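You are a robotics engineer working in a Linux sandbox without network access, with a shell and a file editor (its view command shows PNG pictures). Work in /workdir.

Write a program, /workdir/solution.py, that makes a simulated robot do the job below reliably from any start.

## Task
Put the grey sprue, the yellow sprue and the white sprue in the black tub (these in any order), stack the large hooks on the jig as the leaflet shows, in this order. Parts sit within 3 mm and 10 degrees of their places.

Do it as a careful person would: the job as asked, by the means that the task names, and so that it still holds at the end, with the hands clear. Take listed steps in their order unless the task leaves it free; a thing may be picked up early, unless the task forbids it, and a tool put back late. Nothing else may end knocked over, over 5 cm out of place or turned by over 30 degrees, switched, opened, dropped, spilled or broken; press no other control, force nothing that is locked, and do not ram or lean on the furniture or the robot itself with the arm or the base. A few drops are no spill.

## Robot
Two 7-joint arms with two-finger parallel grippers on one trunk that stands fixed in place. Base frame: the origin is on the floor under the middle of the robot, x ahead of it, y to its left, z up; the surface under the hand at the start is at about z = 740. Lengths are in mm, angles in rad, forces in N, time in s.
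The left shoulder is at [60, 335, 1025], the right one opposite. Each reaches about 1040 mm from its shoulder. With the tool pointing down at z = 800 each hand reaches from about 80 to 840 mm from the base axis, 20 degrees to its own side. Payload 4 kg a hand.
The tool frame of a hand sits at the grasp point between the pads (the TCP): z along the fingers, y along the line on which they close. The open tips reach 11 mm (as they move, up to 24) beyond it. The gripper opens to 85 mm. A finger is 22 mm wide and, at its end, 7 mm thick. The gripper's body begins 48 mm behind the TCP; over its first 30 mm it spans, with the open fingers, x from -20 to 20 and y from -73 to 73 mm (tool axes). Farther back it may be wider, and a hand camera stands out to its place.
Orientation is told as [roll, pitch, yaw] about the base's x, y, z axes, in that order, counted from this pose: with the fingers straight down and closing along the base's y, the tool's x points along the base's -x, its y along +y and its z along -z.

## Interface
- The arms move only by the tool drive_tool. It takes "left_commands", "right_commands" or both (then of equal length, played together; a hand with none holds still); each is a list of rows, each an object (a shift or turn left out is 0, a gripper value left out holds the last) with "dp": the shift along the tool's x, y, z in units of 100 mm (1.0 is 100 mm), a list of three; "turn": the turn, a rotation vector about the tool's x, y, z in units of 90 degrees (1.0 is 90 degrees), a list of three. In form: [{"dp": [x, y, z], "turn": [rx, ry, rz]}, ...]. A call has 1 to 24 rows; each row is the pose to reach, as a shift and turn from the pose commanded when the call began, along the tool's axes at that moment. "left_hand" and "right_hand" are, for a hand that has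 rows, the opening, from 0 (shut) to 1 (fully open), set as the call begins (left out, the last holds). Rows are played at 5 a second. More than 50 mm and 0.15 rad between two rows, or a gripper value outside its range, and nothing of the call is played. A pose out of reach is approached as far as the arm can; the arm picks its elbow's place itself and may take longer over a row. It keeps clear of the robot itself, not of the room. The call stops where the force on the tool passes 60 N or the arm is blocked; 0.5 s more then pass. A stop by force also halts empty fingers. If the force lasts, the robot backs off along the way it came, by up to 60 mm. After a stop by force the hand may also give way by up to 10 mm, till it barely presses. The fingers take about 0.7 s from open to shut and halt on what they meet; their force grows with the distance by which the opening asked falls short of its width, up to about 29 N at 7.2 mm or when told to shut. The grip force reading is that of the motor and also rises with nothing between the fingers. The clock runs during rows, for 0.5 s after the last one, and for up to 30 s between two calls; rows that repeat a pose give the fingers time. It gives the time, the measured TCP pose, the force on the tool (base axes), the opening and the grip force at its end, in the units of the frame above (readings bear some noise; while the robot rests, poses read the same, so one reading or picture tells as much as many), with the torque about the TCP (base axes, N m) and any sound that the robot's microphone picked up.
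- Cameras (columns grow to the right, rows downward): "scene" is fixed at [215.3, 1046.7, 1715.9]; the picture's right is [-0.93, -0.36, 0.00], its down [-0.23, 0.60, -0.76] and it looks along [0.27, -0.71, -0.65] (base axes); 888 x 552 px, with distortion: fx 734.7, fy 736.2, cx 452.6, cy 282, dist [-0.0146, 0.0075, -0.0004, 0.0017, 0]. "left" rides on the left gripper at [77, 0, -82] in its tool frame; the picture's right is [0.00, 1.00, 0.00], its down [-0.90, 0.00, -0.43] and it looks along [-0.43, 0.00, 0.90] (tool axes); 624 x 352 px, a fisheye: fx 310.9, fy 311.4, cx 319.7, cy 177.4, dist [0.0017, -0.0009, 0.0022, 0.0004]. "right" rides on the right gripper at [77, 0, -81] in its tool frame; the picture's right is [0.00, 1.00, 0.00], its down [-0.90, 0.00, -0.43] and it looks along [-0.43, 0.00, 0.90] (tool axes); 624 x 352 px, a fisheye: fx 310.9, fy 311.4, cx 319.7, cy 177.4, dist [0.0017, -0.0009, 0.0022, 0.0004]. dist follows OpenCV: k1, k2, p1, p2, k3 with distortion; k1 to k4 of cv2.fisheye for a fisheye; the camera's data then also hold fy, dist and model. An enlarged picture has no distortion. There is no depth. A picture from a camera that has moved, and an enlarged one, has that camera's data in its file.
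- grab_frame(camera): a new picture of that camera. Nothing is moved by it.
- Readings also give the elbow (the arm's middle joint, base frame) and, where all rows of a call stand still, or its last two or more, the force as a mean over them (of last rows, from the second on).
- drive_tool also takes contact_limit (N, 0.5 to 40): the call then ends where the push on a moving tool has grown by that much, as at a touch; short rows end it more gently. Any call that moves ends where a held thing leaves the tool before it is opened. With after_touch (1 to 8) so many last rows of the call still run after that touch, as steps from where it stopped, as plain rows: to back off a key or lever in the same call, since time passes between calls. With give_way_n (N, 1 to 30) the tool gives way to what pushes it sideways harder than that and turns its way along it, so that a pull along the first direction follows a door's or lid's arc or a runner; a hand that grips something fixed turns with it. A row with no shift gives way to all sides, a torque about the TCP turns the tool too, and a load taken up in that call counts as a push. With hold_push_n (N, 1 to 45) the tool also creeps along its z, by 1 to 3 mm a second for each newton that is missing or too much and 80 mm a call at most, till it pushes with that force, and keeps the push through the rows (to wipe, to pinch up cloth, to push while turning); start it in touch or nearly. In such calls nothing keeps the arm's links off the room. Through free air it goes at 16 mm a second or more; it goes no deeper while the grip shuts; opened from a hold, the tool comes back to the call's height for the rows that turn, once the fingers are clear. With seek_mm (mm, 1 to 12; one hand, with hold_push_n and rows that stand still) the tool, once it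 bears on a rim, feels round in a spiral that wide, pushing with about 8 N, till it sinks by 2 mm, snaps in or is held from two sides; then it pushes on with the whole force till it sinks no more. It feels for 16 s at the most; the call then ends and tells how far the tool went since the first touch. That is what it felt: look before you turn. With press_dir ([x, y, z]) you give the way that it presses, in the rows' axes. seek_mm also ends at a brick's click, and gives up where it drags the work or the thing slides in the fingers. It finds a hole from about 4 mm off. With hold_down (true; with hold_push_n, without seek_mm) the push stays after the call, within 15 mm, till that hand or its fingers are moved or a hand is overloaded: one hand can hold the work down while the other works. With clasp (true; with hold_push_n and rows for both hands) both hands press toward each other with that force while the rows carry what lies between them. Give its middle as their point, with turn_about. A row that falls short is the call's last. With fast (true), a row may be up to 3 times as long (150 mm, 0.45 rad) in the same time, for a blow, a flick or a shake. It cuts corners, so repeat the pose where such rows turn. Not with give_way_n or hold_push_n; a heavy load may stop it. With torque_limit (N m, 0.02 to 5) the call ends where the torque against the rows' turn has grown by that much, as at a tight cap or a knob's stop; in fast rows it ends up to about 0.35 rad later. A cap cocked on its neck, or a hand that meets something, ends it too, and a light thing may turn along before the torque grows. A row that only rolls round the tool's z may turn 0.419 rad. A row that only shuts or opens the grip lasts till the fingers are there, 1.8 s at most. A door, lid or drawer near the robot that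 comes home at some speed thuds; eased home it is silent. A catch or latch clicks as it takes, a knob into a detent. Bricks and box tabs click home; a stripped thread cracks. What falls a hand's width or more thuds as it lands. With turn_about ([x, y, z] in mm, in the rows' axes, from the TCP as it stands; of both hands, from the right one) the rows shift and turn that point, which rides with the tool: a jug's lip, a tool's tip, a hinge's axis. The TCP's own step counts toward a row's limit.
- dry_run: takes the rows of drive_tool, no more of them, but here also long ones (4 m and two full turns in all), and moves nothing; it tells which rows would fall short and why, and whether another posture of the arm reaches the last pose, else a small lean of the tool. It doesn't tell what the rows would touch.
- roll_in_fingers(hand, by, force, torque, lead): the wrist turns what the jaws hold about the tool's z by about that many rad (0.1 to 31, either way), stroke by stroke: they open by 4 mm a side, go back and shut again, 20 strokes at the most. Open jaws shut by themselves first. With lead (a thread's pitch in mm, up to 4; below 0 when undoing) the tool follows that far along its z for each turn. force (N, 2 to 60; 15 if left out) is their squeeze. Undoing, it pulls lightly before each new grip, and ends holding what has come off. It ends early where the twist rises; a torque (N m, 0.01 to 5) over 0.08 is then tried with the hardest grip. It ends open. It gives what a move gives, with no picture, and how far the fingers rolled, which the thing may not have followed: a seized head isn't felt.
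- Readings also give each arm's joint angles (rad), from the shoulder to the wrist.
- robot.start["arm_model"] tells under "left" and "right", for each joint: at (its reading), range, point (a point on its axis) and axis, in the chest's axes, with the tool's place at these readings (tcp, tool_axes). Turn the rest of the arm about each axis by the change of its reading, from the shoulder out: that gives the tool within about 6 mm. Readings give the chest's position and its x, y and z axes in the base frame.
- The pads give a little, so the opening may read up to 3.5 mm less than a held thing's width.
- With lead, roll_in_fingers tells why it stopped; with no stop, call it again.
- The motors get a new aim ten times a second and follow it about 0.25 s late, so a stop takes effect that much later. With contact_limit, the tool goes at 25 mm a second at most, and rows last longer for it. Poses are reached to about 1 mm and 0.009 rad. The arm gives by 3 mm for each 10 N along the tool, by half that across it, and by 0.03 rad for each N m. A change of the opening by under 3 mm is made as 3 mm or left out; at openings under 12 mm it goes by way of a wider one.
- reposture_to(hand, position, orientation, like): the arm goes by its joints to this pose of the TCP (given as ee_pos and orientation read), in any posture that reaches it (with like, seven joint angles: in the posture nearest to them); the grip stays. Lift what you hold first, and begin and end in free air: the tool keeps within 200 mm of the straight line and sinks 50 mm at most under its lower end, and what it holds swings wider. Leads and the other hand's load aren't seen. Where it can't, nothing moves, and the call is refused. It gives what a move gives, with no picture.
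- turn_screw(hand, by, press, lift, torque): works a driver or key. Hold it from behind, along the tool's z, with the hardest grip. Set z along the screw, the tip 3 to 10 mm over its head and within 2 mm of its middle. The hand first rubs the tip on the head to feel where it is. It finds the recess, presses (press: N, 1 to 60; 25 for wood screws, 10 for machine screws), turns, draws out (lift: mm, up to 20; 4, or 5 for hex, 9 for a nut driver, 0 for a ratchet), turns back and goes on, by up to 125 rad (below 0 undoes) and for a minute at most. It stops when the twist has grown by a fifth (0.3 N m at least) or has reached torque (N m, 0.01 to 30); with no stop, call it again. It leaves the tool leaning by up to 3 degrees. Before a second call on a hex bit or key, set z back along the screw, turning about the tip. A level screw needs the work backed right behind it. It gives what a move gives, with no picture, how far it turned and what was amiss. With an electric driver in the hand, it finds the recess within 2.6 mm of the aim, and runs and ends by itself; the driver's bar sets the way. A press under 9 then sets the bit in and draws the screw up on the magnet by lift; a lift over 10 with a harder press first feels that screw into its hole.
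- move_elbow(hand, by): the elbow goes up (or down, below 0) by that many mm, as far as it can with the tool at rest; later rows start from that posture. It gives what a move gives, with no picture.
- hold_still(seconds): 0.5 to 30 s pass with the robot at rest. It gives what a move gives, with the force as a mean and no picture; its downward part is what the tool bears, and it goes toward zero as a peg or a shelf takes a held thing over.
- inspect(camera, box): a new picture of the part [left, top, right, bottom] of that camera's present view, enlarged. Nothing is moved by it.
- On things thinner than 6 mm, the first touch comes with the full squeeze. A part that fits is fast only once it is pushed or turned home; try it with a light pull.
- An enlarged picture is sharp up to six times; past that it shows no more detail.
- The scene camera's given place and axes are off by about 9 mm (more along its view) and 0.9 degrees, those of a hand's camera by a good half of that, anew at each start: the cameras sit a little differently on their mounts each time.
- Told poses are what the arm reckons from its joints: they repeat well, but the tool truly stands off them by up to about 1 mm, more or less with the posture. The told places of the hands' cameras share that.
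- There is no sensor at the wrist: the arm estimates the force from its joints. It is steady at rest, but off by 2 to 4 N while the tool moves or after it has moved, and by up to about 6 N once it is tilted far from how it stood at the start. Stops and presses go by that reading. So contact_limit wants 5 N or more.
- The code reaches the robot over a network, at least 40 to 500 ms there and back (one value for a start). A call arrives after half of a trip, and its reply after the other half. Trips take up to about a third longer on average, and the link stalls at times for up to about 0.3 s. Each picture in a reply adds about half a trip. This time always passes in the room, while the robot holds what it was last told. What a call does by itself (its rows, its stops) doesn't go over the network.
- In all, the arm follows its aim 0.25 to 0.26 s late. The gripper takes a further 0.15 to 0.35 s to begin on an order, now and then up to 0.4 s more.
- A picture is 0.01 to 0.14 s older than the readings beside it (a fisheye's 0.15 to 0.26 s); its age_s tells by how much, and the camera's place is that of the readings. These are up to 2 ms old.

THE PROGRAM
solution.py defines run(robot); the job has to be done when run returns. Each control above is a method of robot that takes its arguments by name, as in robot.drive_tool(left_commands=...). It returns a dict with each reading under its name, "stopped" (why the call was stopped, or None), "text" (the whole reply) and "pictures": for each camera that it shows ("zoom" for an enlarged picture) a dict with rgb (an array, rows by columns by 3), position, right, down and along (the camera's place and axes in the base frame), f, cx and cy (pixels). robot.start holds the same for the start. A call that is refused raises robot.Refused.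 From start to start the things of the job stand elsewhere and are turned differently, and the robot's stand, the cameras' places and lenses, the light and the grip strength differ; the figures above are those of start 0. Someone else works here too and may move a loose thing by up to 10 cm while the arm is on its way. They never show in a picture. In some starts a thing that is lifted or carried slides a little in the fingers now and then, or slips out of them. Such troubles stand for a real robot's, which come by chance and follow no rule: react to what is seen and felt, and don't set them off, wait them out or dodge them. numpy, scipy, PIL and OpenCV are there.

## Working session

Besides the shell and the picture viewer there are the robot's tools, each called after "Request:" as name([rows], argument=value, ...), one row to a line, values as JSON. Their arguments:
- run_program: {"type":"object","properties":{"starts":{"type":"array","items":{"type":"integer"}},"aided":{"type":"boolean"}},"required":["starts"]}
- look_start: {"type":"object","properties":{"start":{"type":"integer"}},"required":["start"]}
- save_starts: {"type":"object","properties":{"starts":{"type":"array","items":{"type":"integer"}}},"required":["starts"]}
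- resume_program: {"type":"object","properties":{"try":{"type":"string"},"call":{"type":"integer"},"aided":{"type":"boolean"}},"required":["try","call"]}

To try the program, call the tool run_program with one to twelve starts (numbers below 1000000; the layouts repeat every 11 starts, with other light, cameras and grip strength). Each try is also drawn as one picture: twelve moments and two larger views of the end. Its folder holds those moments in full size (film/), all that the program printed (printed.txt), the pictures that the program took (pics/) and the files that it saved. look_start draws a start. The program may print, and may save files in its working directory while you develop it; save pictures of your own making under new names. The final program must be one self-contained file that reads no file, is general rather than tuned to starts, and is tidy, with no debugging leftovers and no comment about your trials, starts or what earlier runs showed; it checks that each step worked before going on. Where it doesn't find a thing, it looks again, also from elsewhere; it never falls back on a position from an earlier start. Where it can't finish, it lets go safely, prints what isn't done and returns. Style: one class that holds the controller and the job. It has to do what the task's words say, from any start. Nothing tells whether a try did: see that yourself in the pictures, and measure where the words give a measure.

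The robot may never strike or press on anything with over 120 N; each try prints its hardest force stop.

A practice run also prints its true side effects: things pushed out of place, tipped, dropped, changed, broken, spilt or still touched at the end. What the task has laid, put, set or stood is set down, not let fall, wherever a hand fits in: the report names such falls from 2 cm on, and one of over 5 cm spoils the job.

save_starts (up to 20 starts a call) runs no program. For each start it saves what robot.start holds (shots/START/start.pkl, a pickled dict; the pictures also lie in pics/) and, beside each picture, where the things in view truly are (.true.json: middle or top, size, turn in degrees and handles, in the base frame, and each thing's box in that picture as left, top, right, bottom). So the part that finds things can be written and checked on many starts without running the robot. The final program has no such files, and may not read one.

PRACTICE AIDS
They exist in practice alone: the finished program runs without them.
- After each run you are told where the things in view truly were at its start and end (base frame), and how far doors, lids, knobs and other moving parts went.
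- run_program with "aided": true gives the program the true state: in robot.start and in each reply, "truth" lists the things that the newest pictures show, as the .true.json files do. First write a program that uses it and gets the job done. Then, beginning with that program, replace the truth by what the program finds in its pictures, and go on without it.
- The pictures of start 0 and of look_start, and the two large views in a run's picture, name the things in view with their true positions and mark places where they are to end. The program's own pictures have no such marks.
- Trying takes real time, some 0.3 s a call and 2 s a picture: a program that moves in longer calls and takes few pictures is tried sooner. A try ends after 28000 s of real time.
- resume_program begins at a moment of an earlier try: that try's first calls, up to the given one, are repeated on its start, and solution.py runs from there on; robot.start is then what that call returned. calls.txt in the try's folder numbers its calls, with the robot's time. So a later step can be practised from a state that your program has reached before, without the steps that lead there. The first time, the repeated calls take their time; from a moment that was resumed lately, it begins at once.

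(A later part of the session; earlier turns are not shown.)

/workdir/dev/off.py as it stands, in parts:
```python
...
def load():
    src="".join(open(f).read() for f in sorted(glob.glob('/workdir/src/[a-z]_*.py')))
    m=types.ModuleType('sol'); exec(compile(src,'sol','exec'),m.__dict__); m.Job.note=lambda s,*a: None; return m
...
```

Request:
run_program(starts=[200,201,202,203,204,205], aided=false)

```text
start 200: the program ran to its end; ended at 661 s after 308 calls; force stops 0; side effects: none; picture: runs/030_start200/film.png
truly, at the start (base frame, mm): grey sprue middle [707.0, 97.0, 751.0], turned 63.0 degrees; black tub top [797.0, -91.0, 744.0], turned -91.0 degrees; yellow sprue middle [448.0, 159.0, 751.0], turned 72.0 degrees; white sprue middle [707.0, 285.0, 751.0], turned -91.0 degrees; counting jig middle [605.0, 165.0, 762.0], turned -90.0 degrees; large hook middle [486.0, 540.0, 753.0], turned -97.0 degrees; large hook middle [488.0, 453.0, 753.0], turned -159.0 degrees; large hook middle [490.0, 381.0, 753.0], turned 110.0 degrees; large hook middle [592.0, 387.0, 753.0], turned -83.0 degrees; large hook middle [566.0, 475.0, 753.0], turned 97.0 degrees; large hook middle [518.0, -48.0, 753.0], turned -9.0 degrees; large hook middle [523.0, -130.0, 753.0], turned -1.0 degrees; large hook middle [530.0, -214.0, 753.0], turned -18.0 degrees; large hook middle [592.0, -55.0, 753.0], turned 162.0 degrees; large hook middle [607.0, -123.0, 753.0], turned 12.0 degrees; cooling board middle [531.0, 467.0, 746.0], turned -83.0 degrees
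truly, at the end (base frame, mm): grey sprue middle [800.0, -136.0, 755.0], turned 47.0 degrees; black tub top [797.0, -91.0, 744.0], turned -91.0 degrees; yellow sprue middle [813.0, -88.0, 755.0], turned -22.0 degrees; white sprue middle [776.0, -96.0, 755.0], turned -30.0 degrees; counting jig middle [605.0, 165.0, 762.0], turned -90.0 degrees; large hook middle [606.0, 118.0, 758.0], turned -91.0 degrees; large hook middle [605.0, 117.0, 767.0], turned -91.0 degrees; large hook middle [605.0, 117.0, 755.0], turned -90.0 degrees; large hook middle [605.0, 208.0, 755.0], turned -90.0 degrees; large hook middle [606.0, 207.0, 758.0], turned -90.0 degrees; large hook middle [604.0, 207.0, 761.0], turned -90.0 degrees; large hook middle [605.0, 206.0, 764.0], turned -92.0 degrees; large hook middle [604.0, 117.0, 764.0], turned -91.0 degrees; large hook middle [604.0, 116.0, 761.0], turned -91.0 degrees; large hook middle [605.0, 207.0, 767.0], turned -91.0 degrees; cooling board middle [531.0, 467.0, 746.0], turned -83.0 degrees

start 201: the program ran to its end; ended at 756 s after 320 calls; force stops 0; side effects: none; picture: runs/030_start201/film.png
truly, at the start (base frame, mm): grey sprue middle [504.0, 203.0, 751.0], turned 43.0 degrees; black tub top [769.0, -216.0, 744.0], turned -87.0 degrees; yellow sprue middle [445.0, 1.0, 751.0], turned 147.0 degrees; white sprue middle [828.0, 208.0, 751.0], turned -69.0 degrees; counting jig middle [746.0, 67.0, 762.0], turned 23.0 degrees; large hook middle [604.0, 414.0, 753.0], turned -96.0 degrees; large hook middle [607.0, 328.0, 753.0], turned -158.0 degrees; large hook middle [611.0, 256.0, 753.0], turned 111.0 degrees; large hook middle [713.0, 263.0, 753.0], turned -82.0 degrees; large hook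 middle [685.0, 351.0, 753.0], turned 98.0 degrees; large hook middle [534.0, -149.0, 753.0], turned -2.0 degrees; large hook middle [549.0, -230.0, 753.0], turned 6.0 degrees; large hook middle [567.0, -313.0, 753.0], turned -11.0 degrees; large hook middle [609.0, -147.0, 753.0], turned 170.0 degrees; large hook middle [631.0, -213.0, 753.0], turned 19.0 degrees; cooling board middle [588.0, -230.0, 746.0], turned -79.0 degrees
truly, at the end (base frame, mm): grey sprue middle [752.0, -217.0, 755.0], turned 74.0 degrees; black tub top [769.0, -216.0, 744.0], turned -87.0 degrees; yellow sprue middle [773.0, -256.0, 755.0], turned 117.0 degrees; white sprue middle [764.0, -173.0, 755.0], turned -129.0 degrees; counting jig middle [746.0, 67.0, 762.0], turned 23.0 degrees; large hook middle [707.0, 51.0, 758.0], turned 24.0 degrees; large hook middle [790.0, 86.0, 764.0], turned 23.0 degrees; large hook middle [706.0, 50.0, 761.0], turned 23.0 degrees; large hook middle [707.0, 50.0, 755.0], turned 23.0 degrees; large hook middle [789.0, 86.0, 755.0], turned 23.0 degrees; large hook middle [790.0, 86.0, 758.0], turned 23.0 degrees; large hook middle [707.0, 51.0, 764.0], turned 23.0 degrees; large hook middle [707.0, 51.0, 767.0], turned 22.0 degrees; large hook middle [790.0, 86.0, 767.0], turned 23.0 degrees; large hook middle [790.0, 86.0, 761.0], turned 22.0 degrees

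start 202: the program ran to its end; ended at 724 s after 334 calls; force stops 0; side effects: none; picture: runs/030_start202/film.png
truly, at the start (base frame, mm): grey sprue middle [546.0, 138.0, 751.0], turned -29.0 degrees; black tub top [837.0, -50.0, 744.0], turned -124.0 degrees; yellow sprue middle [493.0, 30.0, 751.0], turned -126.0 degrees; white sprue middle [706.0, 370.0, 751.0], turned -158.0 degrees; counting jig middle [651.0, 105.0, 762.0], turned 104.0 degrees; large hook middle [487.0, 456.0, 753.0], turned -121.0 degrees; large hook middle [454.0, 377.0, 753.0], turned 177.0 degrees; large hook middle [426.0, 309.0, 753.0], turned 86.0 degrees; large hook middle [522.0, 273.0, 753.0], turned -107.0 degrees; large hook middle [534.0, 365.0, 753.0], turned 73.0 degrees; large hook middle [515.0, -59.0, 753.0], turned -14.0 degrees; large hook middle [513.0, -141.0, 753.0], turned -7.0 degrees; large hook middle [512.0, -226.0, 753.0], turned -23.0 degrees; large hook middle [589.0, -73.0, 753.0], turned 157.0 degrees; large hook middle [597.0, -143.0, 753.0], turned 6.0 degrees; cooling board middle [551.0, -150.0, 746.0], turned -91.0 degrees
truly, at the end (base frame, mm): grey sprue middle [815.0, -87.0, 755.0], turned 31.0 degrees; black tub top [837.0, -50.0, 744.0], turned -124.0 degrees; yellow sprue middle [821.0, -38.0, 755.0], turned 144.0 degrees; white sprue middle [856.0, -60.0, 757.0], turned 145.0 degrees; counting jig middle [651.0, 105.0, 762.0], turned 104.0 degrees; large hook middle [640.0, 150.0, 767.0], turned 104.0 degrees; large hook middle [639.0, 151.0, 764.0], turned 103.0 degrees; large hook middle [661.0, 64.0, 755.0], turned 102.0 degrees; large hook middle [640.0, 151.0, 755.0], turned 103.0 degrees; large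 hook middle [640.0, 151.0, 758.0], turned 103.0 degrees; large hook middle [662.0, 64.0, 761.0], turned 104.0 degrees; large hook middle [661.0, 64.0, 758.0], turned 101.0 degrees; large hook middle [661.0, 63.0, 767.0], turned 103.0 degrees; large hook middle [640.0, 152.0, 761.0], turned 102.0 degrees; large hook middle [661.0, 63.0, 764.0], turned 103.0 degrees; cooling board middle [499.0, 371.0, 746.0], turned -107.0 degrees

start 203: the program ran to its end; ended at 710 s after 293 calls; force stops 0; side effects: none; picture: runs/030_start203/film.png
truly, at the start (base frame, mm): grey sprue middle [731.0, 114.0, 751.0], turned -140.0 degrees; black tub top [798.0, -142.0, 744.0], turned -99.0 degrees; yellow sprue middle [449.0, -118.0, 751.0], turned 153.0 degrees; white sprue middle [687.0, 249.0, 751.0], turned 60.0 degrees; counting jig middle [514.0, 179.0, 762.0], turned 170.0 degrees; large hook middle [500.0, 470.0, 753.0], turned -95.0 degrees; large hook middle [504.0, 384.0, 753.0], turned -157.0 degrees; large hook middle [509.0, 312.0, 753.0], turned 112.0 degrees; large hook middle [611.0, 321.0, 753.0], turned -81.0 degrees; large hook middle [581.0, 409.0, 753.0], turned 99.0 degrees; large hook middle [542.0, -29.0, 753.0], turned -14.0 degrees; large hook middle [540.0, -111.0, 753.0], turned -6.0 degrees; large hook middle [541.0, -196.0, 753.0], turned -23.0 degrees; large hook middle [615.0, -42.0, 753.0], turned 158.0 degrees; large hook middle [624.0, -111.0, 753.0], turned 7.0 degrees; cooling board middle [578.0, -119.0, 746.0], turned -91.0 degrees
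truly, at the end (base frame, mm): grey sprue middle [806.0, -99.0, 755.0], turned -151.0 degrees; black tub top [798.0, -142.0, 744.0], turned -99.0 degrees; yellow sprue middle [794.0, -185.0, 755.0], turned 66.0 degrees; white sprue middle [780.0, -136.0, 755.0], turned 147.0 degrees; counting jig middle [514.0, 179.0, 762.0], turned 170.0 degrees; large hook middle [468.0, 187.0, 758.0], turned 170.0 degrees; large hook middle [467.0, 188.0, 767.0], turned 169.0 degrees; large hook middle [555.0, 171.0, 758.0], turned 169.0 degrees; large hook middle [555.0, 171.0, 755.0], turned 170.0 degrees; large hook middle [468.0, 187.0, 755.0], turned 169.0 degrees; large hook middle [467.0, 188.0, 761.0], turned 169.0 degrees; large hook middle [555.0, 171.0, 761.0], turned 169.0 degrees; large hook middle [555.0, 171.0, 767.0], turned 169.0 degrees; large hook middle [556.0, 172.0, 764.0], turned 169.0 degrees; large hook middle [466.0, 188.0, 764.0], turned 169.0 degrees; cooling board middle [547.0, 400.0, 746.0], turned -81.0 degrees

start 204: the program ran to its end; ended at 707 s after 300 calls; force stops 0; side effects: none; picture: runs/030_start204/film.png
truly, at the start (base frame, mm): grey sprue middle [596.0, 79.0, 751.0], turned -148.0 degrees; black tub top [748.0, -209.0, 744.0], turned -91.0 degrees; yellow sprue middle [583.0, 142.0, 751.0], turned -126.0 degrees; white sprue middle [694.0, 90.0, 751.0], turned -4.0 degrees; counting jig middle [401.0, 188.0, 762.0], turned -92.0 degrees; large hook middle [581.0, 444.0, 753.0], turned -119.0 degrees; large hook middle [551.0, 363.0, 753.0], turned 179.0 degrees; large hook middle [526.0, 295.0, 753.0], turned 88.0 degrees; large hook middle [623.0, 262.0, 753.0], turned -105.0 degrees; large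 hook middle [631.0, 354.0, 753.0], turned 75.0 degrees; large hook middle [535.0, -9.0, 753.0], turned -20.0 degrees; large hook middle [524.0, -91.0, 753.0], turned -12.0 degrees; large hook middle [516.0, -175.0, 753.0], turned -29.0 degrees; large hook middle [607.0, -30.0, 753.0], turned 152.0 degrees; large hook middle [608.0, -100.0, 753.0], turned 1.0 degrees; cooling board middle [562.0, -103.0, 746.0], turned -97.0 degrees
truly, at the end (base frame, mm): grey sprue middle [727.0, -207.0, 755.0], turned -148.0 degrees; black tub top [748.0, -209.0, 744.0], turned -91.0 degrees; yellow sprue middle [747.0, -165.0, 755.0], turned -133.0 degrees; white sprue middle [750.0, -257.0, 755.0], turned 14.0 degrees; counting jig middle [401.0, 188.0, 762.0], turned -92.0 degrees; large hook middle [399.0, 140.0, 758.0], turned -93.0 degrees; large hook middle [398.0, 140.0, 767.0], turned -94.0 degrees; large hook middle [403.0, 231.0, 758.0], turned -93.0 degrees; large hook middle [403.0, 230.0, 755.0], turned -93.0 degrees; large hook middle [399.0, 141.0, 755.0], turned -93.0 degrees; large hook middle [398.0, 140.0, 761.0], turned -93.0 degrees; large hook middle [402.0, 231.0, 761.0], turned -91.0 degrees; large hook middle [402.0, 229.0, 767.0], turned -92.0 degrees; large hook middle [402.0, 230.0, 764.0], turned -93.0 degrees; large hook middle [398.0, 140.0, 764.0], turned -93.0 degrees; cooling board middle [596.0, 360.0, 746.0], turned -105.0 degrees

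start 205: the program ran to its end; ended at 681 s after 288 calls; force stops 0; side effects: none; picture: runs/030_start205/film.png
truly, at the start (base frame, mm): grey sprue middle [671.0, 362.0, 751.0], turned -69.0 degrees; black tub top [697.0, -136.0, 744.0], turned 117.0 degrees; yellow sprue middle [520.0, -62.0, 751.0], turned 41.0 degrees; white sprue middle [722.0, 31.0, 751.0], turned 20.0 degrees; counting jig middle [449.0, 66.0, 762.0], turned -173.0 degrees; large hook middle [463.0, 358.0, 753.0], turned -113.0 degrees; large hook middle [441.0, 275.0, 753.0], turned -175.0 degrees; large hook middle [424.0, 204.0, 753.0], turned 95.0 degrees; large hook middle [524.0, 183.0, 753.0], turned -99.0 degrees; large hook middle [522.0, 275.0, 753.0], turned 82.0 degrees; large hook middle [414.0, -187.0, 753.0], turned 2.0 degrees; large hook middle [434.0, -267.0, 753.0], turned 10.0 degrees; large hook middle [458.0, -348.0, 753.0], turned -7.0 degrees; large hook middle [488.0, -180.0, 753.0], turned 173.0 degrees; large hook middle [515.0, -245.0, 753.0], turned 23.0 degrees; cooling board middle [473.0, -264.0, 746.0], turned -75.0 degrees
truly, at the end (base frame, mm): grey sprue middle [679.0, -148.0, 755.0], turned -38.0 degrees; black tub top [697.0, -136.0, 744.0], turned 117.0 degrees; yellow sprue middle [717.0, -175.0, 755.0], turned 41.0 degrees; white sprue middle [679.0, -102.0, 755.0], turned 50.0 degrees; counting jig middle [449.0, 66.0, 762.0], turned -173.0 degrees; large hook middle [492.0, 71.0, 758.0], turned -174.0 degrees; large hook middle [401.0, 61.0, 761.0], turned -173.0 degrees; large hook middle [402.0, 60.0, 755.0], turned -173.0 degrees; large hook middle [491.0, 71.0, 755.0], turned -174.0 degrees; large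 hook middle [403.0, 60.0, 758.0], turned -173.0 degrees; large hook middle [491.0, 71.0, 764.0], turned -174.0 degrees; large hook middle [492.0, 72.0, 767.0], turned -173.0 degrees; large hook middle [402.0, 61.0, 767.0], turned -174.0 degrees; large hook middle [491.0, 72.0, 761.0], turned -173.0 degrees; large hook middle [401.0, 60.0, 764.0], turned -174.0 degrees; cooling board middle [487.0, 276.0, 746.0], turned -99.0 degrees
```

View /workdir/runs/030_start202/film.png

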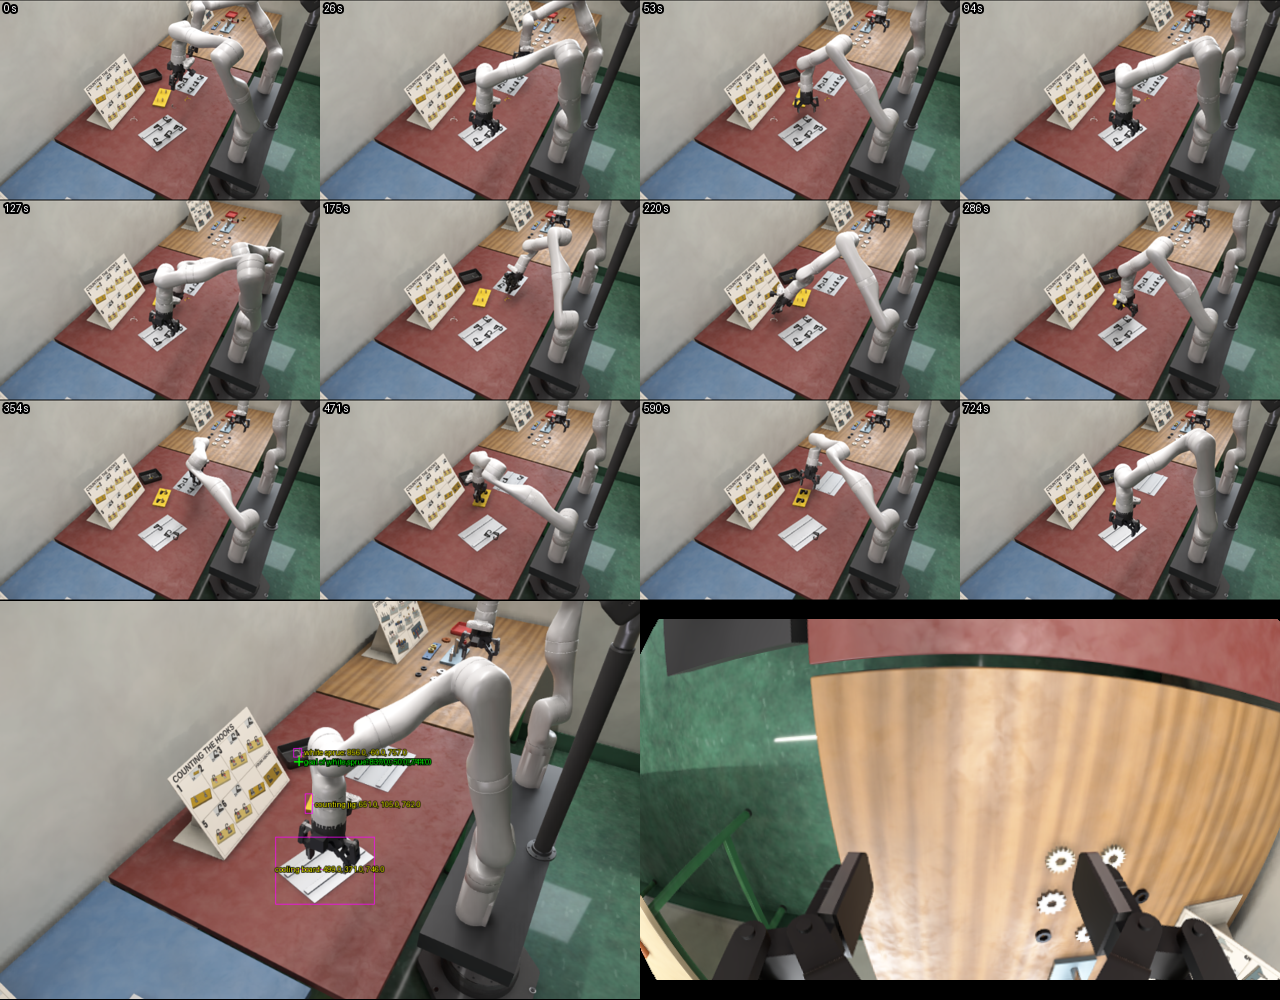

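```bash
cd /workdir && for d in runs/030_start20*; do echo "== $d"; ls $d | tr '\n' ' '; echo; cat $d/printed.txt | head; done; head -30 runs/030_start202/calls.txt; md5sum solution.py; cp solution.py /tmp/solution_final_candidate.py
```

```text
== runs/030_start200
calls.txt film film.png pics printed.txt solution.py 
== runs/030_start201
calls.txt film film.png pics printed.txt solution.py 
== runs/030_start202
calls.txt film film.png pics printed.txt solution.py 
== runs/030_start203
calls.txt film film.png pics printed.txt solution.py 
== runs/030_start204
calls.txt film film.png pics printed.txt solution.py 
== runs/030_start205
calls.txt film film.png pics printed.txt solution.py 
1 3.8 s drive_tool
2 7.7 s drive_tool
3 7.8 s inspect
4 10.3 s drive_tool
5 10.4 s inspect
6 14.6 s drive_tool
7 17.4 s drive_tool
8 17.5 s inspect
9 20.1 s drive_tool
10 20.2 s inspect
11 26.1 s drive_tool
12 26.2 s inspect
13 29.3 s drive_tool
14 29.4 s inspect
15 33.4 s drive_tool
16 33.5 s inspect
17 35.8 s drive_tool
18 35.9 s inspect
19 39.0 s drive_tool
20 39.2 s inspect
21 45.0 s drive_tool
22 46.6 s drive_tool
23 49.5 s drive_tool
24 49.6 s inspect
25 52.8 s drive_tool
26 52.9 s inspect
27 56.9 s drive_tool
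28 57.0 s inspect
29 59.4 s drive_tool
30 59.5 s inspect
335bfbc755e27452b6785391255d9166  solution.py
```

Request:
run_program(starts=[206,207,208,209,210,211], aided=false)

```text
start 206: the program ran to its end; ended at 640 s after 285 calls; force stops 0; side effects: none; picture: runs/031_start206/film.png
truly, at the start (base frame, mm): grey sprue middle [769.0, 384.0, 751.0], turned -125.0 degrees; black tub top [781.0, -158.0, 744.0], turned -102.0 degrees; yellow sprue middle [789.0, 288.0, 751.0], turned 101.0 degrees; white sprue middle [464.0, 438.0, 751.0], turned 119.0 degrees; counting jig middle [759.0, 113.0, 762.0], turned 94.0 degrees; large hook middle [588.0, 466.0, 753.0], turned -104.0 degrees; large hook middle [580.0, 381.0, 753.0], turned -166.0 degrees; large hook middle [574.0, 308.0, 753.0], turned 103.0 degrees; large hook middle [676.0, 302.0, 753.0], turned -90.0 degrees; large hook middle [660.0, 393.0, 753.0], turned 90.0 degrees; large hook middle [571.0, -26.0, 753.0], turned -13.0 degrees; large hook middle [569.0, -108.0, 753.0], turned -6.0 degrees; large hook middle [571.0, -193.0, 753.0], turned -22.0 degrees; large hook middle [644.0, -38.0, 753.0], turned 158.0 degrees; large hook middle [653.0, -107.0, 753.0], turned 7.0 degrees; cooling board middle [625.0, 389.0, 746.0], turned -90.0 degrees
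truly, at the end (base frame, mm): grey sprue middle [806.0, -162.0, 755.0], turned 151.0 degrees; black tub top [781.0, -158.0, 744.0], turned -102.0 degrees; yellow sprue middle [790.0, -120.0, 755.0], turned 131.0 degrees; white sprue middle [761.0, -159.0, 755.0], turned -8.0 degrees; counting jig middle [759.0, 113.0, 762.0], turned 93.0 degrees; large hook middle [761.0, 70.0, 764.0], turned 92.0 degrees; large hook middle [756.0, 160.0, 767.0], turned 93.0 degrees; large hook middle [756.0, 160.0, 758.0], turned 93.0 degrees; large hook middle [756.0, 160.0, 755.0], turned 93.0 degrees; large hook middle [756.0, 160.0, 761.0], turned 93.0 degrees; large hook middle [762.0, 70.0, 758.0], turned 95.0 degrees; large hook middle [761.0, 70.0, 755.0], turned 92.0 degrees; large hook middle [761.0, 71.0, 767.0], turned 93.0 degrees; large hook middle [761.0, 71.0, 761.0], turned 93.0 degrees; large hook middle [756.0, 161.0, 764.0], turned 93.0 degrees; cooling board middle [625.0, 389.0, 746.0], turned -90.0 degrees

start 207: the program ran to its end; ended at 658 s after 294 calls; force stops 0; side effects: none; picture: runs/031_start207/film.png
truly, at the start (base frame, mm): grey sprue middle [756.0, 42.0, 751.0], turned -92.0 degrees; black tub top [794.0, -125.0, 744.0], turned -81.0 degrees; yellow sprue middle [505.0, 257.0, 751.0], turned -178.0 degrees; white sprue middle [500.0, 556.0, 751.0], turned 153.0 degrees; counting jig middle [549.0, 90.0, 762.0], turned 129.0 degrees; large hook middle [643.0, 483.0, 753.0], turned -100.0 degrees; large hook middle [640.0, 397.0, 753.0], turned -162.0 degrees; large hook middle [638.0, 325.0, 753.0], turned 107.0 degrees; large hook middle [741.0, 325.0, 753.0], turned -86.0 degrees; large hook middle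 [719.0, 415.0, 753.0], turned 94.0 degrees; large hook middle [552.0, -82.0, 753.0], turned -12.0 degrees; large hook middle [553.0, -165.0, 753.0], turned -4.0 degrees; large hook middle [556.0, -249.0, 753.0], turned -21.0 degrees; large hook middle [626.0, -93.0, 753.0], turned 160.0 degrees; large hook middle [637.0, -162.0, 753.0], turned 9.0 degrees; cooling board middle [684.0, 409.0, 746.0], turned -86.0 degrees
truly, at the end (base frame, mm): grey sprue middle [786.0, -87.0, 755.0], turned -92.0 degrees; black tub top [794.0, -125.0, 744.0], turned -81.0 degrees; yellow sprue middle [775.0, -124.0, 755.0], turned -179.0 degrees; white sprue middle [814.0, -120.0, 757.0], turned 178.0 degrees; counting jig middle [549.0, 90.0, 762.0], turned 129.0 degrees; large hook middle [575.0, 56.0, 758.0], turned 128.0 degrees; large hook middle [520.0, 128.0, 767.0], turned 129.0 degrees; large hook middle [576.0, 56.0, 755.0], turned 128.0 degrees; large hook middle [519.0, 127.0, 755.0], turned 129.0 degrees; large hook middle [519.0, 127.0, 758.0], turned 128.0 degrees; large hook middle [576.0, 57.0, 761.0], turned 128.0 degrees; large hook middle [576.0, 56.0, 764.0], turned 130.0 degrees; large hook middle [576.0, 57.0, 767.0], turned 130.0 degrees; large hook middle [519.0, 128.0, 764.0], turned 128.0 degrees; large hook middle [519.0, 127.0, 761.0], turned 129.0 degrees; drive gear middle [650.0, -770.0, 745.0], turned -60.0 degrees

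start 208: the program ran to its end; ended at 699 s after 295 calls; force stops 0; side effects: none; picture: runs/031_start208/film.png
truly, at the start (base frame, mm): grey sprue middle [429.0, -188.0, 751.0], turned 92.0 degrees; black tub top [885.0, -262.0, 744.0], turned -62.0 degrees; yellow sprue middle [419.0, -92.0, 751.0], turned -39.0 degrees; white sprue middle [544.0, 63.0, 751.0], turned 61.0 degrees; counting jig middle [691.0, -21.0, 762.0], turned -121.0 degrees; large hook middle [485.0, 310.0, 753.0], turned -95.0 degrees; large hook middle [491.0, 225.0, 753.0], turned -156.0 degrees; large hook middle [496.0, 152.0, 753.0], turned 113.0 degrees; large hook middle [598.0, 163.0, 753.0], turned -81.0 degrees; large hook middle [568.0, 250.0, 753.0], turned 100.0 degrees; large hook middle [583.0, -205.0, 753.0], turned -13.0 degrees; large hook middle [582.0, -287.0, 753.0], turned -5.0 degrees; large hook middle [584.0, -372.0, 753.0], turned -22.0 degrees; large hook middle [657.0, -217.0, 753.0], turned 159.0 degrees; large hook middle [666.0, -287.0, 753.0], turned 8.0 degrees; cooling board middle [534.0, 240.0, 746.0], turned -81.0 degrees
truly, at the end (base frame, mm): grey sprue middle [864.0, -222.0, 755.0], turned 180.0 degrees; black tub top [885.0, -262.0, 744.0], turned -62.0 degrees; yellow sprue middle [869.0, -273.0, 755.0], turned 28.0 degrees; white sprue middle [908.0, -299.0, 755.0], turned 92.0 degrees; counting jig middle [691.0, -21.0, 762.0], turned -121.0 degrees; large hook middle [714.0, 16.0, 761.0], turned -122.0 degrees; large hook middle [713.0, 15.0, 767.0], turned -122.0 degrees; large hook middle [713.0, 15.0, 755.0], turned -122.0 degrees; large hook middle [713.0, 15.0, 758.0], turned -121.0 degrees;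 large hook middle [666.0, -62.0, 767.0], turned -123.0 degrees; large hook middle [665.0, -61.0, 758.0], turned -121.0 degrees; large hook middle [666.0, -61.0, 764.0], turned -122.0 degrees; large hook middle [713.0, 15.0, 764.0], turned -122.0 degrees; large hook middle [666.0, -63.0, 755.0], turned -122.0 degrees; large hook middle [666.0, -62.0, 761.0], turned -122.0 degrees

start 209: the program ran to its end; ended at 721 s after 306 calls; force stops 0; side effects: none; picture: runs/031_start209/film.png
truly, at the start (base frame, mm): grey sprue middle [807.0, 214.0, 751.0], turned 92.0 degrees; black tub top [848.0, -240.0, 744.0], turned -121.0 degrees; yellow sprue middle [420.0, -29.0, 751.0], turned 178.0 degrees; white sprue middle [510.0, 103.0, 751.0], turned 168.0 degrees; counting jig middle [697.0, 26.0, 762.0], turned -47.0 degrees; large hook middle [599.0, 359.0, 753.0], turned -87.0 degrees; large hook middle [616.0, 275.0, 753.0], turned -149.0 degrees; large hook middle [631.0, 203.0, 753.0], turned 120.0 degrees; large hook middle [730.0, 227.0, 753.0], turned -73.0 degrees; large hook middle [689.0, 310.0, 753.0], turned 107.0 degrees; large hook middle [547.0, -122.0, 753.0], turned -14.0 degrees; large hook middle [545.0, -204.0, 753.0], turned -6.0 degrees; large hook middle [546.0, -289.0, 753.0], turned -23.0 degrees; large hook middle [621.0, -136.0, 753.0], turned 158.0 degrees; large hook middle [630.0, -205.0, 753.0], turned 7.0 degrees; cooling board middle [584.0, -212.0, 746.0], turned -91.0 degrees
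truly, at the end (base frame, mm): grey sprue middle [826.0, -279.0, 755.0], turned 7.0 degrees; black tub top [848.0, -240.0, 744.0], turned -121.0 degrees; yellow sprue middle [874.0, -201.0, 755.0], turned 175.0 degrees; white sprue middle [831.0, -226.0, 755.0], turned 168.0 degrees; counting jig middle [697.0, 26.0, 762.0], turned -47.0 degrees; large hook middle [668.0, 58.0, 758.0], turned -47.0 degrees; large hook middle [730.0, -9.0, 767.0], turned -48.0 degrees; large hook middle [668.0, 58.0, 761.0], turned -48.0 degrees; large hook middle [668.0, 58.0, 755.0], turned -48.0 degrees; large hook middle [729.0, -7.0, 755.0], turned -47.0 degrees; large hook middle [730.0, -9.0, 758.0], turned -47.0 degrees; large hook middle [667.0, 57.0, 764.0], turned -46.0 degrees; large hook middle [729.0, -9.0, 764.0], turned -47.0 degrees; large hook middle [668.0, 57.0, 767.0], turned -47.0 degrees; large hook middle [729.0, -9.0, 761.0], turned -46.0 degrees

start 210: the program ran to its end; ended at 690 s after 310 calls; force stops 0; side effects: none; picture: runs/031_start210/film.png
truly, at the start (base frame, mm): grey sprue middle [415.0, 99.0, 751.0], turned 39.0 degrees; black tub top [774.0, -239.0, 744.0], turned -91.0 degrees; yellow sprue middle [537.0, -7.0, 751.0], turned -111.0 degrees; white sprue middle [713.0, 354.0, 751.0], turned 3.0 degrees; counting jig middle [673.0, 6.0, 762.0], turned 124.0 degrees; large hook middle [509.0, 343.0, 753.0], turned -103.0 degrees; large hook middle [502.0, 257.0, 753.0], turned -165.0 degrees; large hook middle [497.0, 184.0, 753.0], turned 104.0 degrees; large hook middle [600.0, 180.0, 753.0], turned -89.0 degrees; large hook middle [582.0, 271.0, 753.0], turned 91.0 degrees; large hook middle [445.0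, -120.0, 753.0], turned -43.0 degrees; large hook middle [403.0, -191.0, 753.0], turned -35.0 degrees; large hook middle [362.0, -265.0, 753.0], turned -52.0 degrees; large hook middle [502.0, -167.0, 753.0], turned 129.0 degrees; large hook middle [476.0, -232.0, 753.0], turned -22.0 degrees; cooling board middle [432.0, -216.0, 746.0], turned -120.0 degrees
truly, at the end (base frame, mm): grey sprue middle [757.0, -239.0, 755.0], turned 69.0 degrees; black tub top [774.0, -239.0, 744.0], turned -91.0 degrees; yellow sprue middle [777.0, -195.0, 755.0], turned 158.0 degrees; white sprue middle [772.0, -283.0, 755.0], turned 3.0 degrees; counting jig middle [673.0, 6.0, 762.0], turned 124.0 degrees; large hook middle [646.0, 44.0, 758.0], turned 123.0 degrees; large hook middle [647.0, 46.0, 767.0], turned 124.0 degrees; large hook middle [697.0, -29.0, 758.0], turned 123.0 degrees; large hook middle [647.0, 44.0, 755.0], turned 123.0 degrees; large hook middle [696.0, -30.0, 761.0], turned 123.0 degrees; large hook middle [645.0, 46.0, 764.0], turned 123.0 degrees; large hook middle [646.0, 46.0, 761.0], turned 123.0 degrees; large hook middle [697.0, -29.0, 767.0], turned 124.0 degrees; large hook middle [697.0, -29.0, 755.0], turned 124.0 degrees; large hook middle [696.0, -29.0, 764.0], turned 123.0 degrees

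start 211: the program ran to its end; ended at 665 s after 289 calls; force stops 0; side effects: none; picture: runs/031_start211/film.png
truly, at the start (base frame, mm): grey sprue middle [707.0, 97.0, 751.0], turned 63.0 degrees; black tub top [797.0, -91.0, 744.0], turned -91.0 degrees; yellow sprue middle [448.0, 159.0, 751.0], turned 72.0 degrees; white sprue middle [707.0, 285.0, 751.0], turned -91.0 degrees; counting jig middle [605.0, 165.0, 762.0], turned -90.0 degrees; large hook middle [486.0, 540.0, 753.0], turned -97.0 degrees; large hook middle [487.0, 454.0, 753.0], turned -159.0 degrees; large hook middle [490.0, 381.0, 753.0], turned 110.0 degrees; large hook middle [592.0, 387.0, 753.0], turned -83.0 degrees; large hook middle [566.0, 475.0, 753.0], turned 97.0 degrees; large hook middle [518.0, -48.0, 753.0], turned -9.0 degrees; large hook middle [523.0, -130.0, 753.0], turned -1.0 degrees; large hook middle [530.0, -214.0, 753.0], turned -18.0 degrees; large hook middle [592.0, -55.0, 753.0], turned 162.0 degrees; large hook middle [607.0, -123.0, 753.0], turned 12.0 degrees; cooling board middle [531.0, 467.0, 746.0], turned -83.0 degrees
truly, at the end (base frame, mm): grey sprue middle [796.0, -137.0, 755.0], turned 4.0 degrees; black tub top [797.0, -91.0, 744.0], turned -91.0 degrees; yellow sprue middle [780.0, -91.0, 755.0], turned 102.0 degrees; white sprue middle [814.0, -93.0, 755.0], turned -31.0 degrees; counting jig middle [605.0, 165.0, 762.0], turned -90.0 degrees; large hook middle [605.0, 118.0, 758.0], turned -91.0 degrees; large hook middle [604.0, 117.0, 767.0], turned -91.0 degrees; large hook middle [606.0, 208.0, 758.0], turned -91.0 degrees; large hook middle [605.0, 208.0, 755.0], turned -91.0 degrees; large hook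 middle [605.0, 118.0, 755.0], turned -91.0 degrees; large hook middle [605.0, 207.0, 761.0], turned -91.0 degrees; large hook middle [605.0, 208.0, 764.0], turned -91.0 degrees; large hook middle [605.0, 207.0, 767.0], turned -90.0 degrees; large hook middle [605.0, 118.0, 761.0], turned -91.0 degrees; large hook middle [605.0, 117.0, 764.0], turned -90.0 degrees; cooling board middle [531.0, 467.0, 746.0], turned -83.0 degrees
```

```bash
cd /workdir && cat > /tmp/measure.py <<'EOF'
import numpy as np
D = {
200: ((605,165,-90),(797,-91,-91),[(800,-136),(813,-88),(776,-96)],[(606,118,758,-91),(605,117,767,-91),(605,117,755,-90),(605,208,755,-90),(606,207,758,-90),(604,207,761,-90),(605,206,764,-92),(604,117,764,-91),(604,116,761,-91),(605,207,767,-91)]),
201: ((746,67,23),(769,-216,-87),[(752,-217),(773,-256),(764,-173)],[(707,51,758,24),(790,86,764,23),(706,50,761,23),(707,50,755,23),(789,86,755,23),(790,86,758,23),(707,51,764,23),(707,51,767,22),(790,86,767,23),(790,86,761,22)]),
202: ((651,105,104),(837,-50,-124),[(815,-87),(821,-38),(856,-60)],[(640,150,767,104),(639,151,764,103),(661,64,755,102),(640,151,755,103),(640,151,758,103),(662,64,761,104),(661,64,758,101),(661,63,767,103),(640,152,761,102),(661,63,764,103)]),
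203: ((514,179,170),(798,-142,-99),[(806,-99),(794,-185),(780,-136)],[(468,187,758,170),(467,188,767,169),(555,171,758,169),(555,171,755,170),(468,187,755,169),(467,188,761,169),(555,171,761,169),(555,171,767,169),(556,172,764,169),(466,188,764,169)]),
204: ((401,188,-92),(748,-209,-91),[(727,-207),(747,-165),(750,-257)],[(399,140,758,-93),(398,140,767,-94),(403,231,758,-93),(403,230,755,-93),(399,141,755,-93),(398,140,761,-93),(402,231,761,-91),(402,229,767,-92),(402,230,764,-93),(398,140,764,-93)]),
205: ((449,66,-173),(697,-136,117),[(679,-148),(717,-175),(679,-102)],[(492,71,758,-174),(401,61,761,-173),(402,60,755,-173),(491,71,755,-174),(403,60,758,-173),(491,71,764,-174),(492,72,767,-173),(402,61,767,-174),(491,72,761,-173),(401,60,764,-174)]),
206: ((759,113,93),(781,-158,-102),[(806,-162),(790,-120),(761,-159)],[(761,70,764,92),(756,160,767,93),(756,160,758,93),(756,160,755,93),(756,160,761,93),(762,70,758,95),(761,70,755,92),(761,71,767,93),(761,71,761,93),(756,161,764,93)]),
207: ((549,90,129),(794,-125,-81),[(786,-87),(775,-124),(814,-120)],[(575,56,758,128),(520,128,767,129),(576,56,755,128),(519,127,755,129),(519,127,758,128),(576,57,761,128),(576,56,764,130),(576,57,767,130),(519,128,764,128),(519,127,761,129)]),
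208: ((691,-21,-121),(885,-262,-62),[(864,-222),(869,-273),(908,-299)],[(714,16,761,-122),(713,15,767,-122),(713,15,755,-122),(713,15,758,-121),(666,-62,767,-123),(665,-61,758,-121),(666,-61,764,-122),(713,15,764,-122),(666,-63,755,-122),(666,-62,761,-122)]),
209: ((697,26,-47),(848,-240,-121),[(826,-279),(874,-201),(831,-226)],[(668,58,758,-47),(730,-9,767,-48),(668,58,761,-48),(668,58,755,-48),(729,-7,755,-47),(730,-9,758,-47),(667,57,764,-46),(729,-9,764,-47),(668,57,767,-47),(729,-9,761,-46)]),
210: ((673,6,124),(774,-239,-91),[(757,-239),(777,-195),(772,-283)],[(646,44,758,123),(647,46,767,124),(697,-29,758,123),(647,44,755,123),(696,-30,761,123),(645,46,764,123),(646,46,761,123),(697,-29,767,124),(697,-29,755,124),(696,-29,764,123)]),
211: ((605,165,-90),(797,-91,-91),[(796,-137),(780,-91),(814,-93)],[(605,118,758,-91),(604,117,767,-91),(606,208,758,-91),(605,208,755,-91),(605,118,755,-91),(605,207,761,-91),(605,208,764,-91),(605,207,767,-90),(605,118,761,-91),(605,117,764,-90)]),
}
def local(f, p):
    a = np.radians(f[2]); d = np.subtract(p[:2], f[:2])
    return np.array([d @ (np.cos(a), np.sin(a)), d @ (-np.sin(a), np.cos(a))])
S = np.array([(-42.7, .15), (47.3, .15)])
for k, (jig, tub, sprues, hooks) in D.items():
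    off = [np.linalg.norm(S - local(jig, h), axis=1) for h in hooks]
    stacks = [sorted(h[2] for h, o in zip(hooks, off) if o.argmin() == s) for s in (0, 1)]
    print(k, "max off %.1f mm" % max(o.min() for o in off), "max turn", max(abs((h[3]-jig[2]+180) % 360-180) for h in hooks),
          "stacks ok", all(s == [755,758,761,764,767] for s in stacks), "sprues in tub", all((np.abs(local(tub, s)) < (60, 35)).all() for s in sprues))
EOF
python3 /tmp/measure.py; ls runs/030_start202/pics | head -6; cat $(ls runs/030_start202/pics/*.json | sed -n 20p); 
for d in runs/030_start20* runs/031_start2*; do echo "== $d printed: $(wc -c < $d/printed.txt) same: $(cmp -s $d/solution.py solution.py && echo yes)"; awk '{printf "%s", ($4=="inspect"?"I":($4=="drive_tool"?".":"R"))} END {print ""}' $d/calls.txt; done
```

```text
200 max off 2.1 mm max turn 2 stacks ok True sprues in tub True
201 max off 0.8 mm max turn 1 stacks ok True sprues in tub True
202 max off 1.3 mm max turn 3 stacks ok True sprues in tub True
203 max off 1.7 mm max turn 1 stacks ok True sprues in tub True
204 max off 1.8 mm max turn 2 stacks ok True sprues in tub True
205 max off 1.4 mm max turn 1 stacks ok True sprues in tub True
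206 max off 1.0 mm max turn 2 stacks ok True sprues in tub True
207 max off 1.6 mm max turn 1 stacks ok True sprues in tub True
208 max off 1.9 mm max turn 2 stacks ok True sprues in tub True
209 max off 1.5 mm max turn 1 stacks ok True sprues in tub True
210 max off 1.7 mm max turn 1 stacks ok True sprues in tub True
211 max off 1.3 mm max turn 1 stacks ok True sprues in tub True
000_left.json
000_left.png
000_right.json
000_right.png
000_scene.json
000_scene.png
{"position": [775.2, -39.8, 1078.6], "right": [0.3803, -0.9248, 0.0004], "down": [-0.9219, -0.3792, -0.0794], "along": [0.0736, 0.0299, -0.9968], "f": 305.8, "cx": 313.3, "cy": 334.9, "age_s": 0.187}== runs/030_start200 printed: 0 same: yes
...I.I..I.I.I.I.I.I.I...I.I.I.I.I.I.I..I.I..I..I.I.I..........I.I..I.I.......I.....I.I..I.I......I.....I.I.I.I.......I.....I.I...I.....I.....I..I.I.....I.....I..I.I......I.....I..I..I.....I.....I..I..I.....I.....I..I.I.....I.....I..I..I.....I.....I..I..I.....I......I..I.I.....I......I..I..I......I.....I..I.
== runs/030_start201 printed: 0 same: yes
..I.I..I.I.I.I.I.I.I...I.I.I.I.I.I.I..I.I..I..I...I.I......I.....I.I..I.I......I.....I.I.I.I.......I.....I.I..I.....I.....I..I..I.....I.....I..I.I.....I.....I..I.I.....I.....I..I..I.....I.....I..I..I.....I.....I..I..I.....I.....I..I.I......I.....I..I...I...........I.....I......I..I....I...............I.....I.....I..I..
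== runs/030_start202 printed: 0 same: yes
..I.I..I.I.I.I.I.I.I...I.I.I.I.I.I.I..I.I..I..I.I.I.......I.....I.I..I.I......I.....I.I.I.I......I.....I.I.I.....I.....I..I.I.....I.....I..I.I.........I.I.I.....I.....I..I.I.....I.....I..I..I.....I.....I..I..I.....I......I..I.I.....I.....I..I..I......I......I..I.I.....I.....I..I........I.I.I........I.I........I.I.I.......I.....I..I.
== runs/030_start203 printed: 0 same: yes
..I.I..I.I.I.I.I.I.I...I.I.I.I.I.I.I..I.I..I..I.I.I.......I.....I.I.I.I......I......I.I..I.I......I.....I.I.I.....I.....I..I.I.....I......I..I.I.....I.....I..I..I.....I......I..I.I......I.....I..I..I......I......I..I..I.....I.....I..I....I.....I.....I..I.I......I......I..I..I.....I.....I..I..
== runs/030_start204 printed: 0 same: yes
..I.I..I.I.I.I.I.I.I...I.I.I.I.I.I.I..I.I..I..I.I.I.......I.....I.I..I.I.......I.....I.I..I.I.......I.....I.I...I.....I.....I..I.I......I.....I..I.I......I.....I..I..I.....I......I..I..I.....I.....I..I..I.....I.....I..I.I.....I.....I..I..I.....I......I..I.I......I.....I.....I..I..I......I......I..I.
== runs/030_start205 printed: 0 same: yes
..I.I..I.I.I.I.I.I.I...I.I.I.I.I.I.I..I.I..I..I.I.I.....I.....I.I..I.I......I.....I.I..I.I......I.....I.I.I.....I......I..I.I.....I......I..I..I.....I.....I..I.I.....I.....I..I.I.....I.....I..I.I.....I......I..I.I......I......I..I..I......I.....I..I.I......I......I..I.I......I......I..I.
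== runs/031_start206 printed: 0 same: yes
.R..I.I..I.I.I.I.I.I.I...I.I.I.I.I.I.I..I.I..I..I.I.I......I.....I.I.I.I......I.....I.I.I.I......I.....I.I.I.....I.....I..I..I......I.....I..I..I.....I.....I..I.I.....I......I..I.I.....I.....I..I.I.....I.....I..I.I.....I.....I..I..I.....I.....I..I.I.....I......I..I..I.....I......I..I.
== runs/031_start207 printed: 0 same: yes
...I.I..I.I.I.I.I.I.I...I.I.I.I.I.I.I..I.I..I..I.I.I.......I.....I.I..I.I.......I.....I.I..I.I......I.....I.I.I.....I.....I..I.I.....I.....I..I.I.....I.....I..I.I.....I.....I..I.I......I.....I..I....I.....I.....I..I..I.....I......I..I.I.....I.....I..I..I......I......I..I...I.......I.....I..I..
== runs/031_start208 printed: 0 same: yes
..I.I..I.I.I.I.I.I.I...I.I.I.I.I.I.I..I.I.I..I.I.I......I.....I.I..I.I.......I.....I.I.I.I......I.....I.I.I.....I.....I..I.I.....I.....I..I..I.....I.....I..I.I.....I.....I..I.I.....I......I..I..I.....I.....I..I.I.....I.....I..I.I.....I......I..I..I.....I.....I..I..I...........I.....I.....I..I..
== runs/031_start209 printed: 0 same: yes
..I.I..I.I.I.I.I.I.I...I.I.I.I.I.I.I..I.I..I..I.I.I...........I.I.......I.....I.I.I.I......I.....I.I..I.I.......I.....I.I..I.....I......I..I.I.....I.....I..I.I.....I.....I..I...I.....I.....I..I....I......I.....I..I...I.....I.....I..I..I.....I.....I..I..I.....I.....I..I.I.....I.....I..I...I.....I.....I..I.
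== runs/031_start210 printed: 0 same: yes
..I.I..I.I.I.I.I.I.I...I.I.I.I.I.I.I..I.I..I..I...I.I......I.....I.I..I.I.......I.....I.I..I.I...........I.I.......I.....I.I.I.....I......I..I....I.....I......I..I.I.....I......I..I.I.....I.....I..I.I.....I.....I..I..I.....I.....I..I...I.....I.....I..I...I......I.....I..I.I......I.....I..I..I.....I......I..I.
== runs/031_start211 printed: 0 same: yes
..I.I..I.I.I.I.I.I.I...I.I.I.I.I.I.I..I.I..I..I.I.I.......I.....I.I..I.I......I.....I.I.I.I.......I.....I.I...I.....I......I..I.I......I.....I..I.I.....I.....I..I..I.....I.....I..I..I.....I.....I..I.I.....I.....I..I..I.....I.....I..I..I.....I.....I..I.I.....I......I..I..I......I.....I..I.
```

```bash
cd /workdir && cat > /tmp/sheet.py <<'EOF'
import sys, glob, json, re, os, cv2, numpy as np
run, lo, hi, out = sys.argv[1], int(sys.argv[2]), int(sys.argv[3]), sys.argv[4]
calls = [l.split() for l in open(run + "/calls.txt")]
ins = [c for c in calls if c[3] == "inspect"]
files = sorted(glob.glob(run + "/pics/*zoom*.png"))
print(len(ins), len(files), files[:3])
tiles = []
for c, f in zip(ins, files):
    if lo <= int(c[0]) <= hi:
        im = cv2.imread(f); j = json.load(open(f[:-4] + ".json"))
        print(c[0], c[1], os.path.basename(f), j["position"], j["along"])
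        s = min(420 / im.shape[1], 300 / im.shape[0]); im = cv2.resize(im, None, fx=s, fy=s, interpolation=cv2.INTER_AREA)
        t = np.zeros((300, 420, 3), np.uint8); t[:im.shape[0], :im.shape[1]] = im
        cv2.putText(t, f"call {c[0]} {c[1]}s", (4, 16), 0, 0.55, (0, 255, 255), 2); tiles.append(t)
while len(tiles) % 3: tiles.append(np.zeros_like(tiles[0]))
cv2.imwrite(out, np.vstack([np.hstack(tiles[i:i + 3]) for i in range(0, len(tiles), 3)]))
EOF
ls runs/030_start202/pics | sed -n 7,16p; ls runs/030_start202/pics | wc -l; python3 /tmp/sheet.py runs/030_start202 280 334 /tmp/s202b.png; sed -n 275,334p runs/030_start202/calls.txt | tr '\n' ';'
```

```text
004_zoom.json
004_zoom.png
006_zoom.json
006_zoom.png
010_zoom.json
010_zoom.png
013_zoom.json
013_zoom.png
016_zoom.json
016_zoom.png
176
85 85 ['runs/030_start202/pics/004_zoom.png', 'runs/030_start202/pics/006_zoom.png', 'runs/030_start202/pics/010_zoom.png']
288 612.9 330_zoom.png [473.0, 309.9, 997.5] [-0.2195, 0.2114, -0.9525]
290 617.9 332_zoom.png [408.3, 447.4, 997.2] [0.0312, -0.3005, -0.9533]
292 627.0 335_zoom.png [454.0, 265.9, 862.6] [-0.4978, 0.5886, -0.6371]
301 646.2 344_zoom.png [453.2, 415.6, 997.1] [-0.1826, -0.2423, -0.9529]
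303 651.2 346_zoom.png [407.5, 270.4, 996.8] [-0.0142, 0.3037, -0.9526]
312 674.0 356_zoom.png [411.4, 395.5, 1008.2] [-0.0232, -0.095, -0.9952]
314 679.1 358_zoom.png [440.0, 298.3, 997.8] [-0.1343, 0.2676, -0.9542]
316 684.9 360_zoom.png [456.7, 289.1, 890.6] [-0.337, 0.4281, -0.8385]
324 702.1 369_zoom.png [615.7, 222.1, 899.7] [0.1324, -0.4107, -0.9021]
330 711.5 375_zoom.png [666.6, 258.5, 889.8] [-0.0771, -0.7322, -0.6768]
333 719.2 378_zoom.png [558.7, -20.3, 889.4] [0.4378, 0.59, -0.6783]
275 584.2 s drive_tool;276 584.4 s inspect;277 589.9 s drive_tool;278 591.9 s drive_tool;279 592.0 s inspect;280 601.0 s drive_tool;281 602.5 s drive_tool;282 604.5 s drive_tool;283 605.7 s drive_tool;284 608.5 s drive_tool;285 609.7 s drive_tool;286 611.1 s drive_tool;287 612.8 s drive_tool;288 612.9 s inspect;289 617.8 s drive_tool;290 617.9 s inspect;291 626.9 s drive_tool;292 627.0 s inspect;293 633.9 s drive_tool;294 635.3 s drive_tool;295 637.3 s drive_tool;296 638.5 s drive_tool;297 640.8 s drive_tool;298 642.0 s drive_tool;299 643.5 s drive_tool;300 646.1 s drive_tool;301 646.2 s inspect;302 651.1 s drive_tool;303 651.2 s inspect;304 661.9 s drive_tool;305 663.3 s drive_tool;306 665.3 s drive_tool;307 666.5 s drive_tool;308 669.3 s drive_tool;309 670.5 s drive_tool;310 671.9 s drive_tool;311 673.9 s drive_tool;312 674.0 s inspect;313 679.0 s drive_tool;314 679.1 s inspect;315 684.8 s drive_tool;316 684.9 s inspect;317 690.7 s drive_tool;318 692.2 s drive_tool;319 694.2 s drive_tool;320 695.4 s drive_tool;321 697.8 s drive_tool;322 699.3 s drive_tool;323 702.0 s drive_tool;324 702.1 s inspect;325 704.0 s drive_tool;326 705.8 s drive_tool;327 708.1 s drive_tool;328 709.3 s drive_tool;329 711.4 s drive_tool;330 711.5 s inspect;331 717.0 s drive_tool;332 719.1 s drive_tool;333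 719.2 s inspect;334 723.5 s drive_tool;
```

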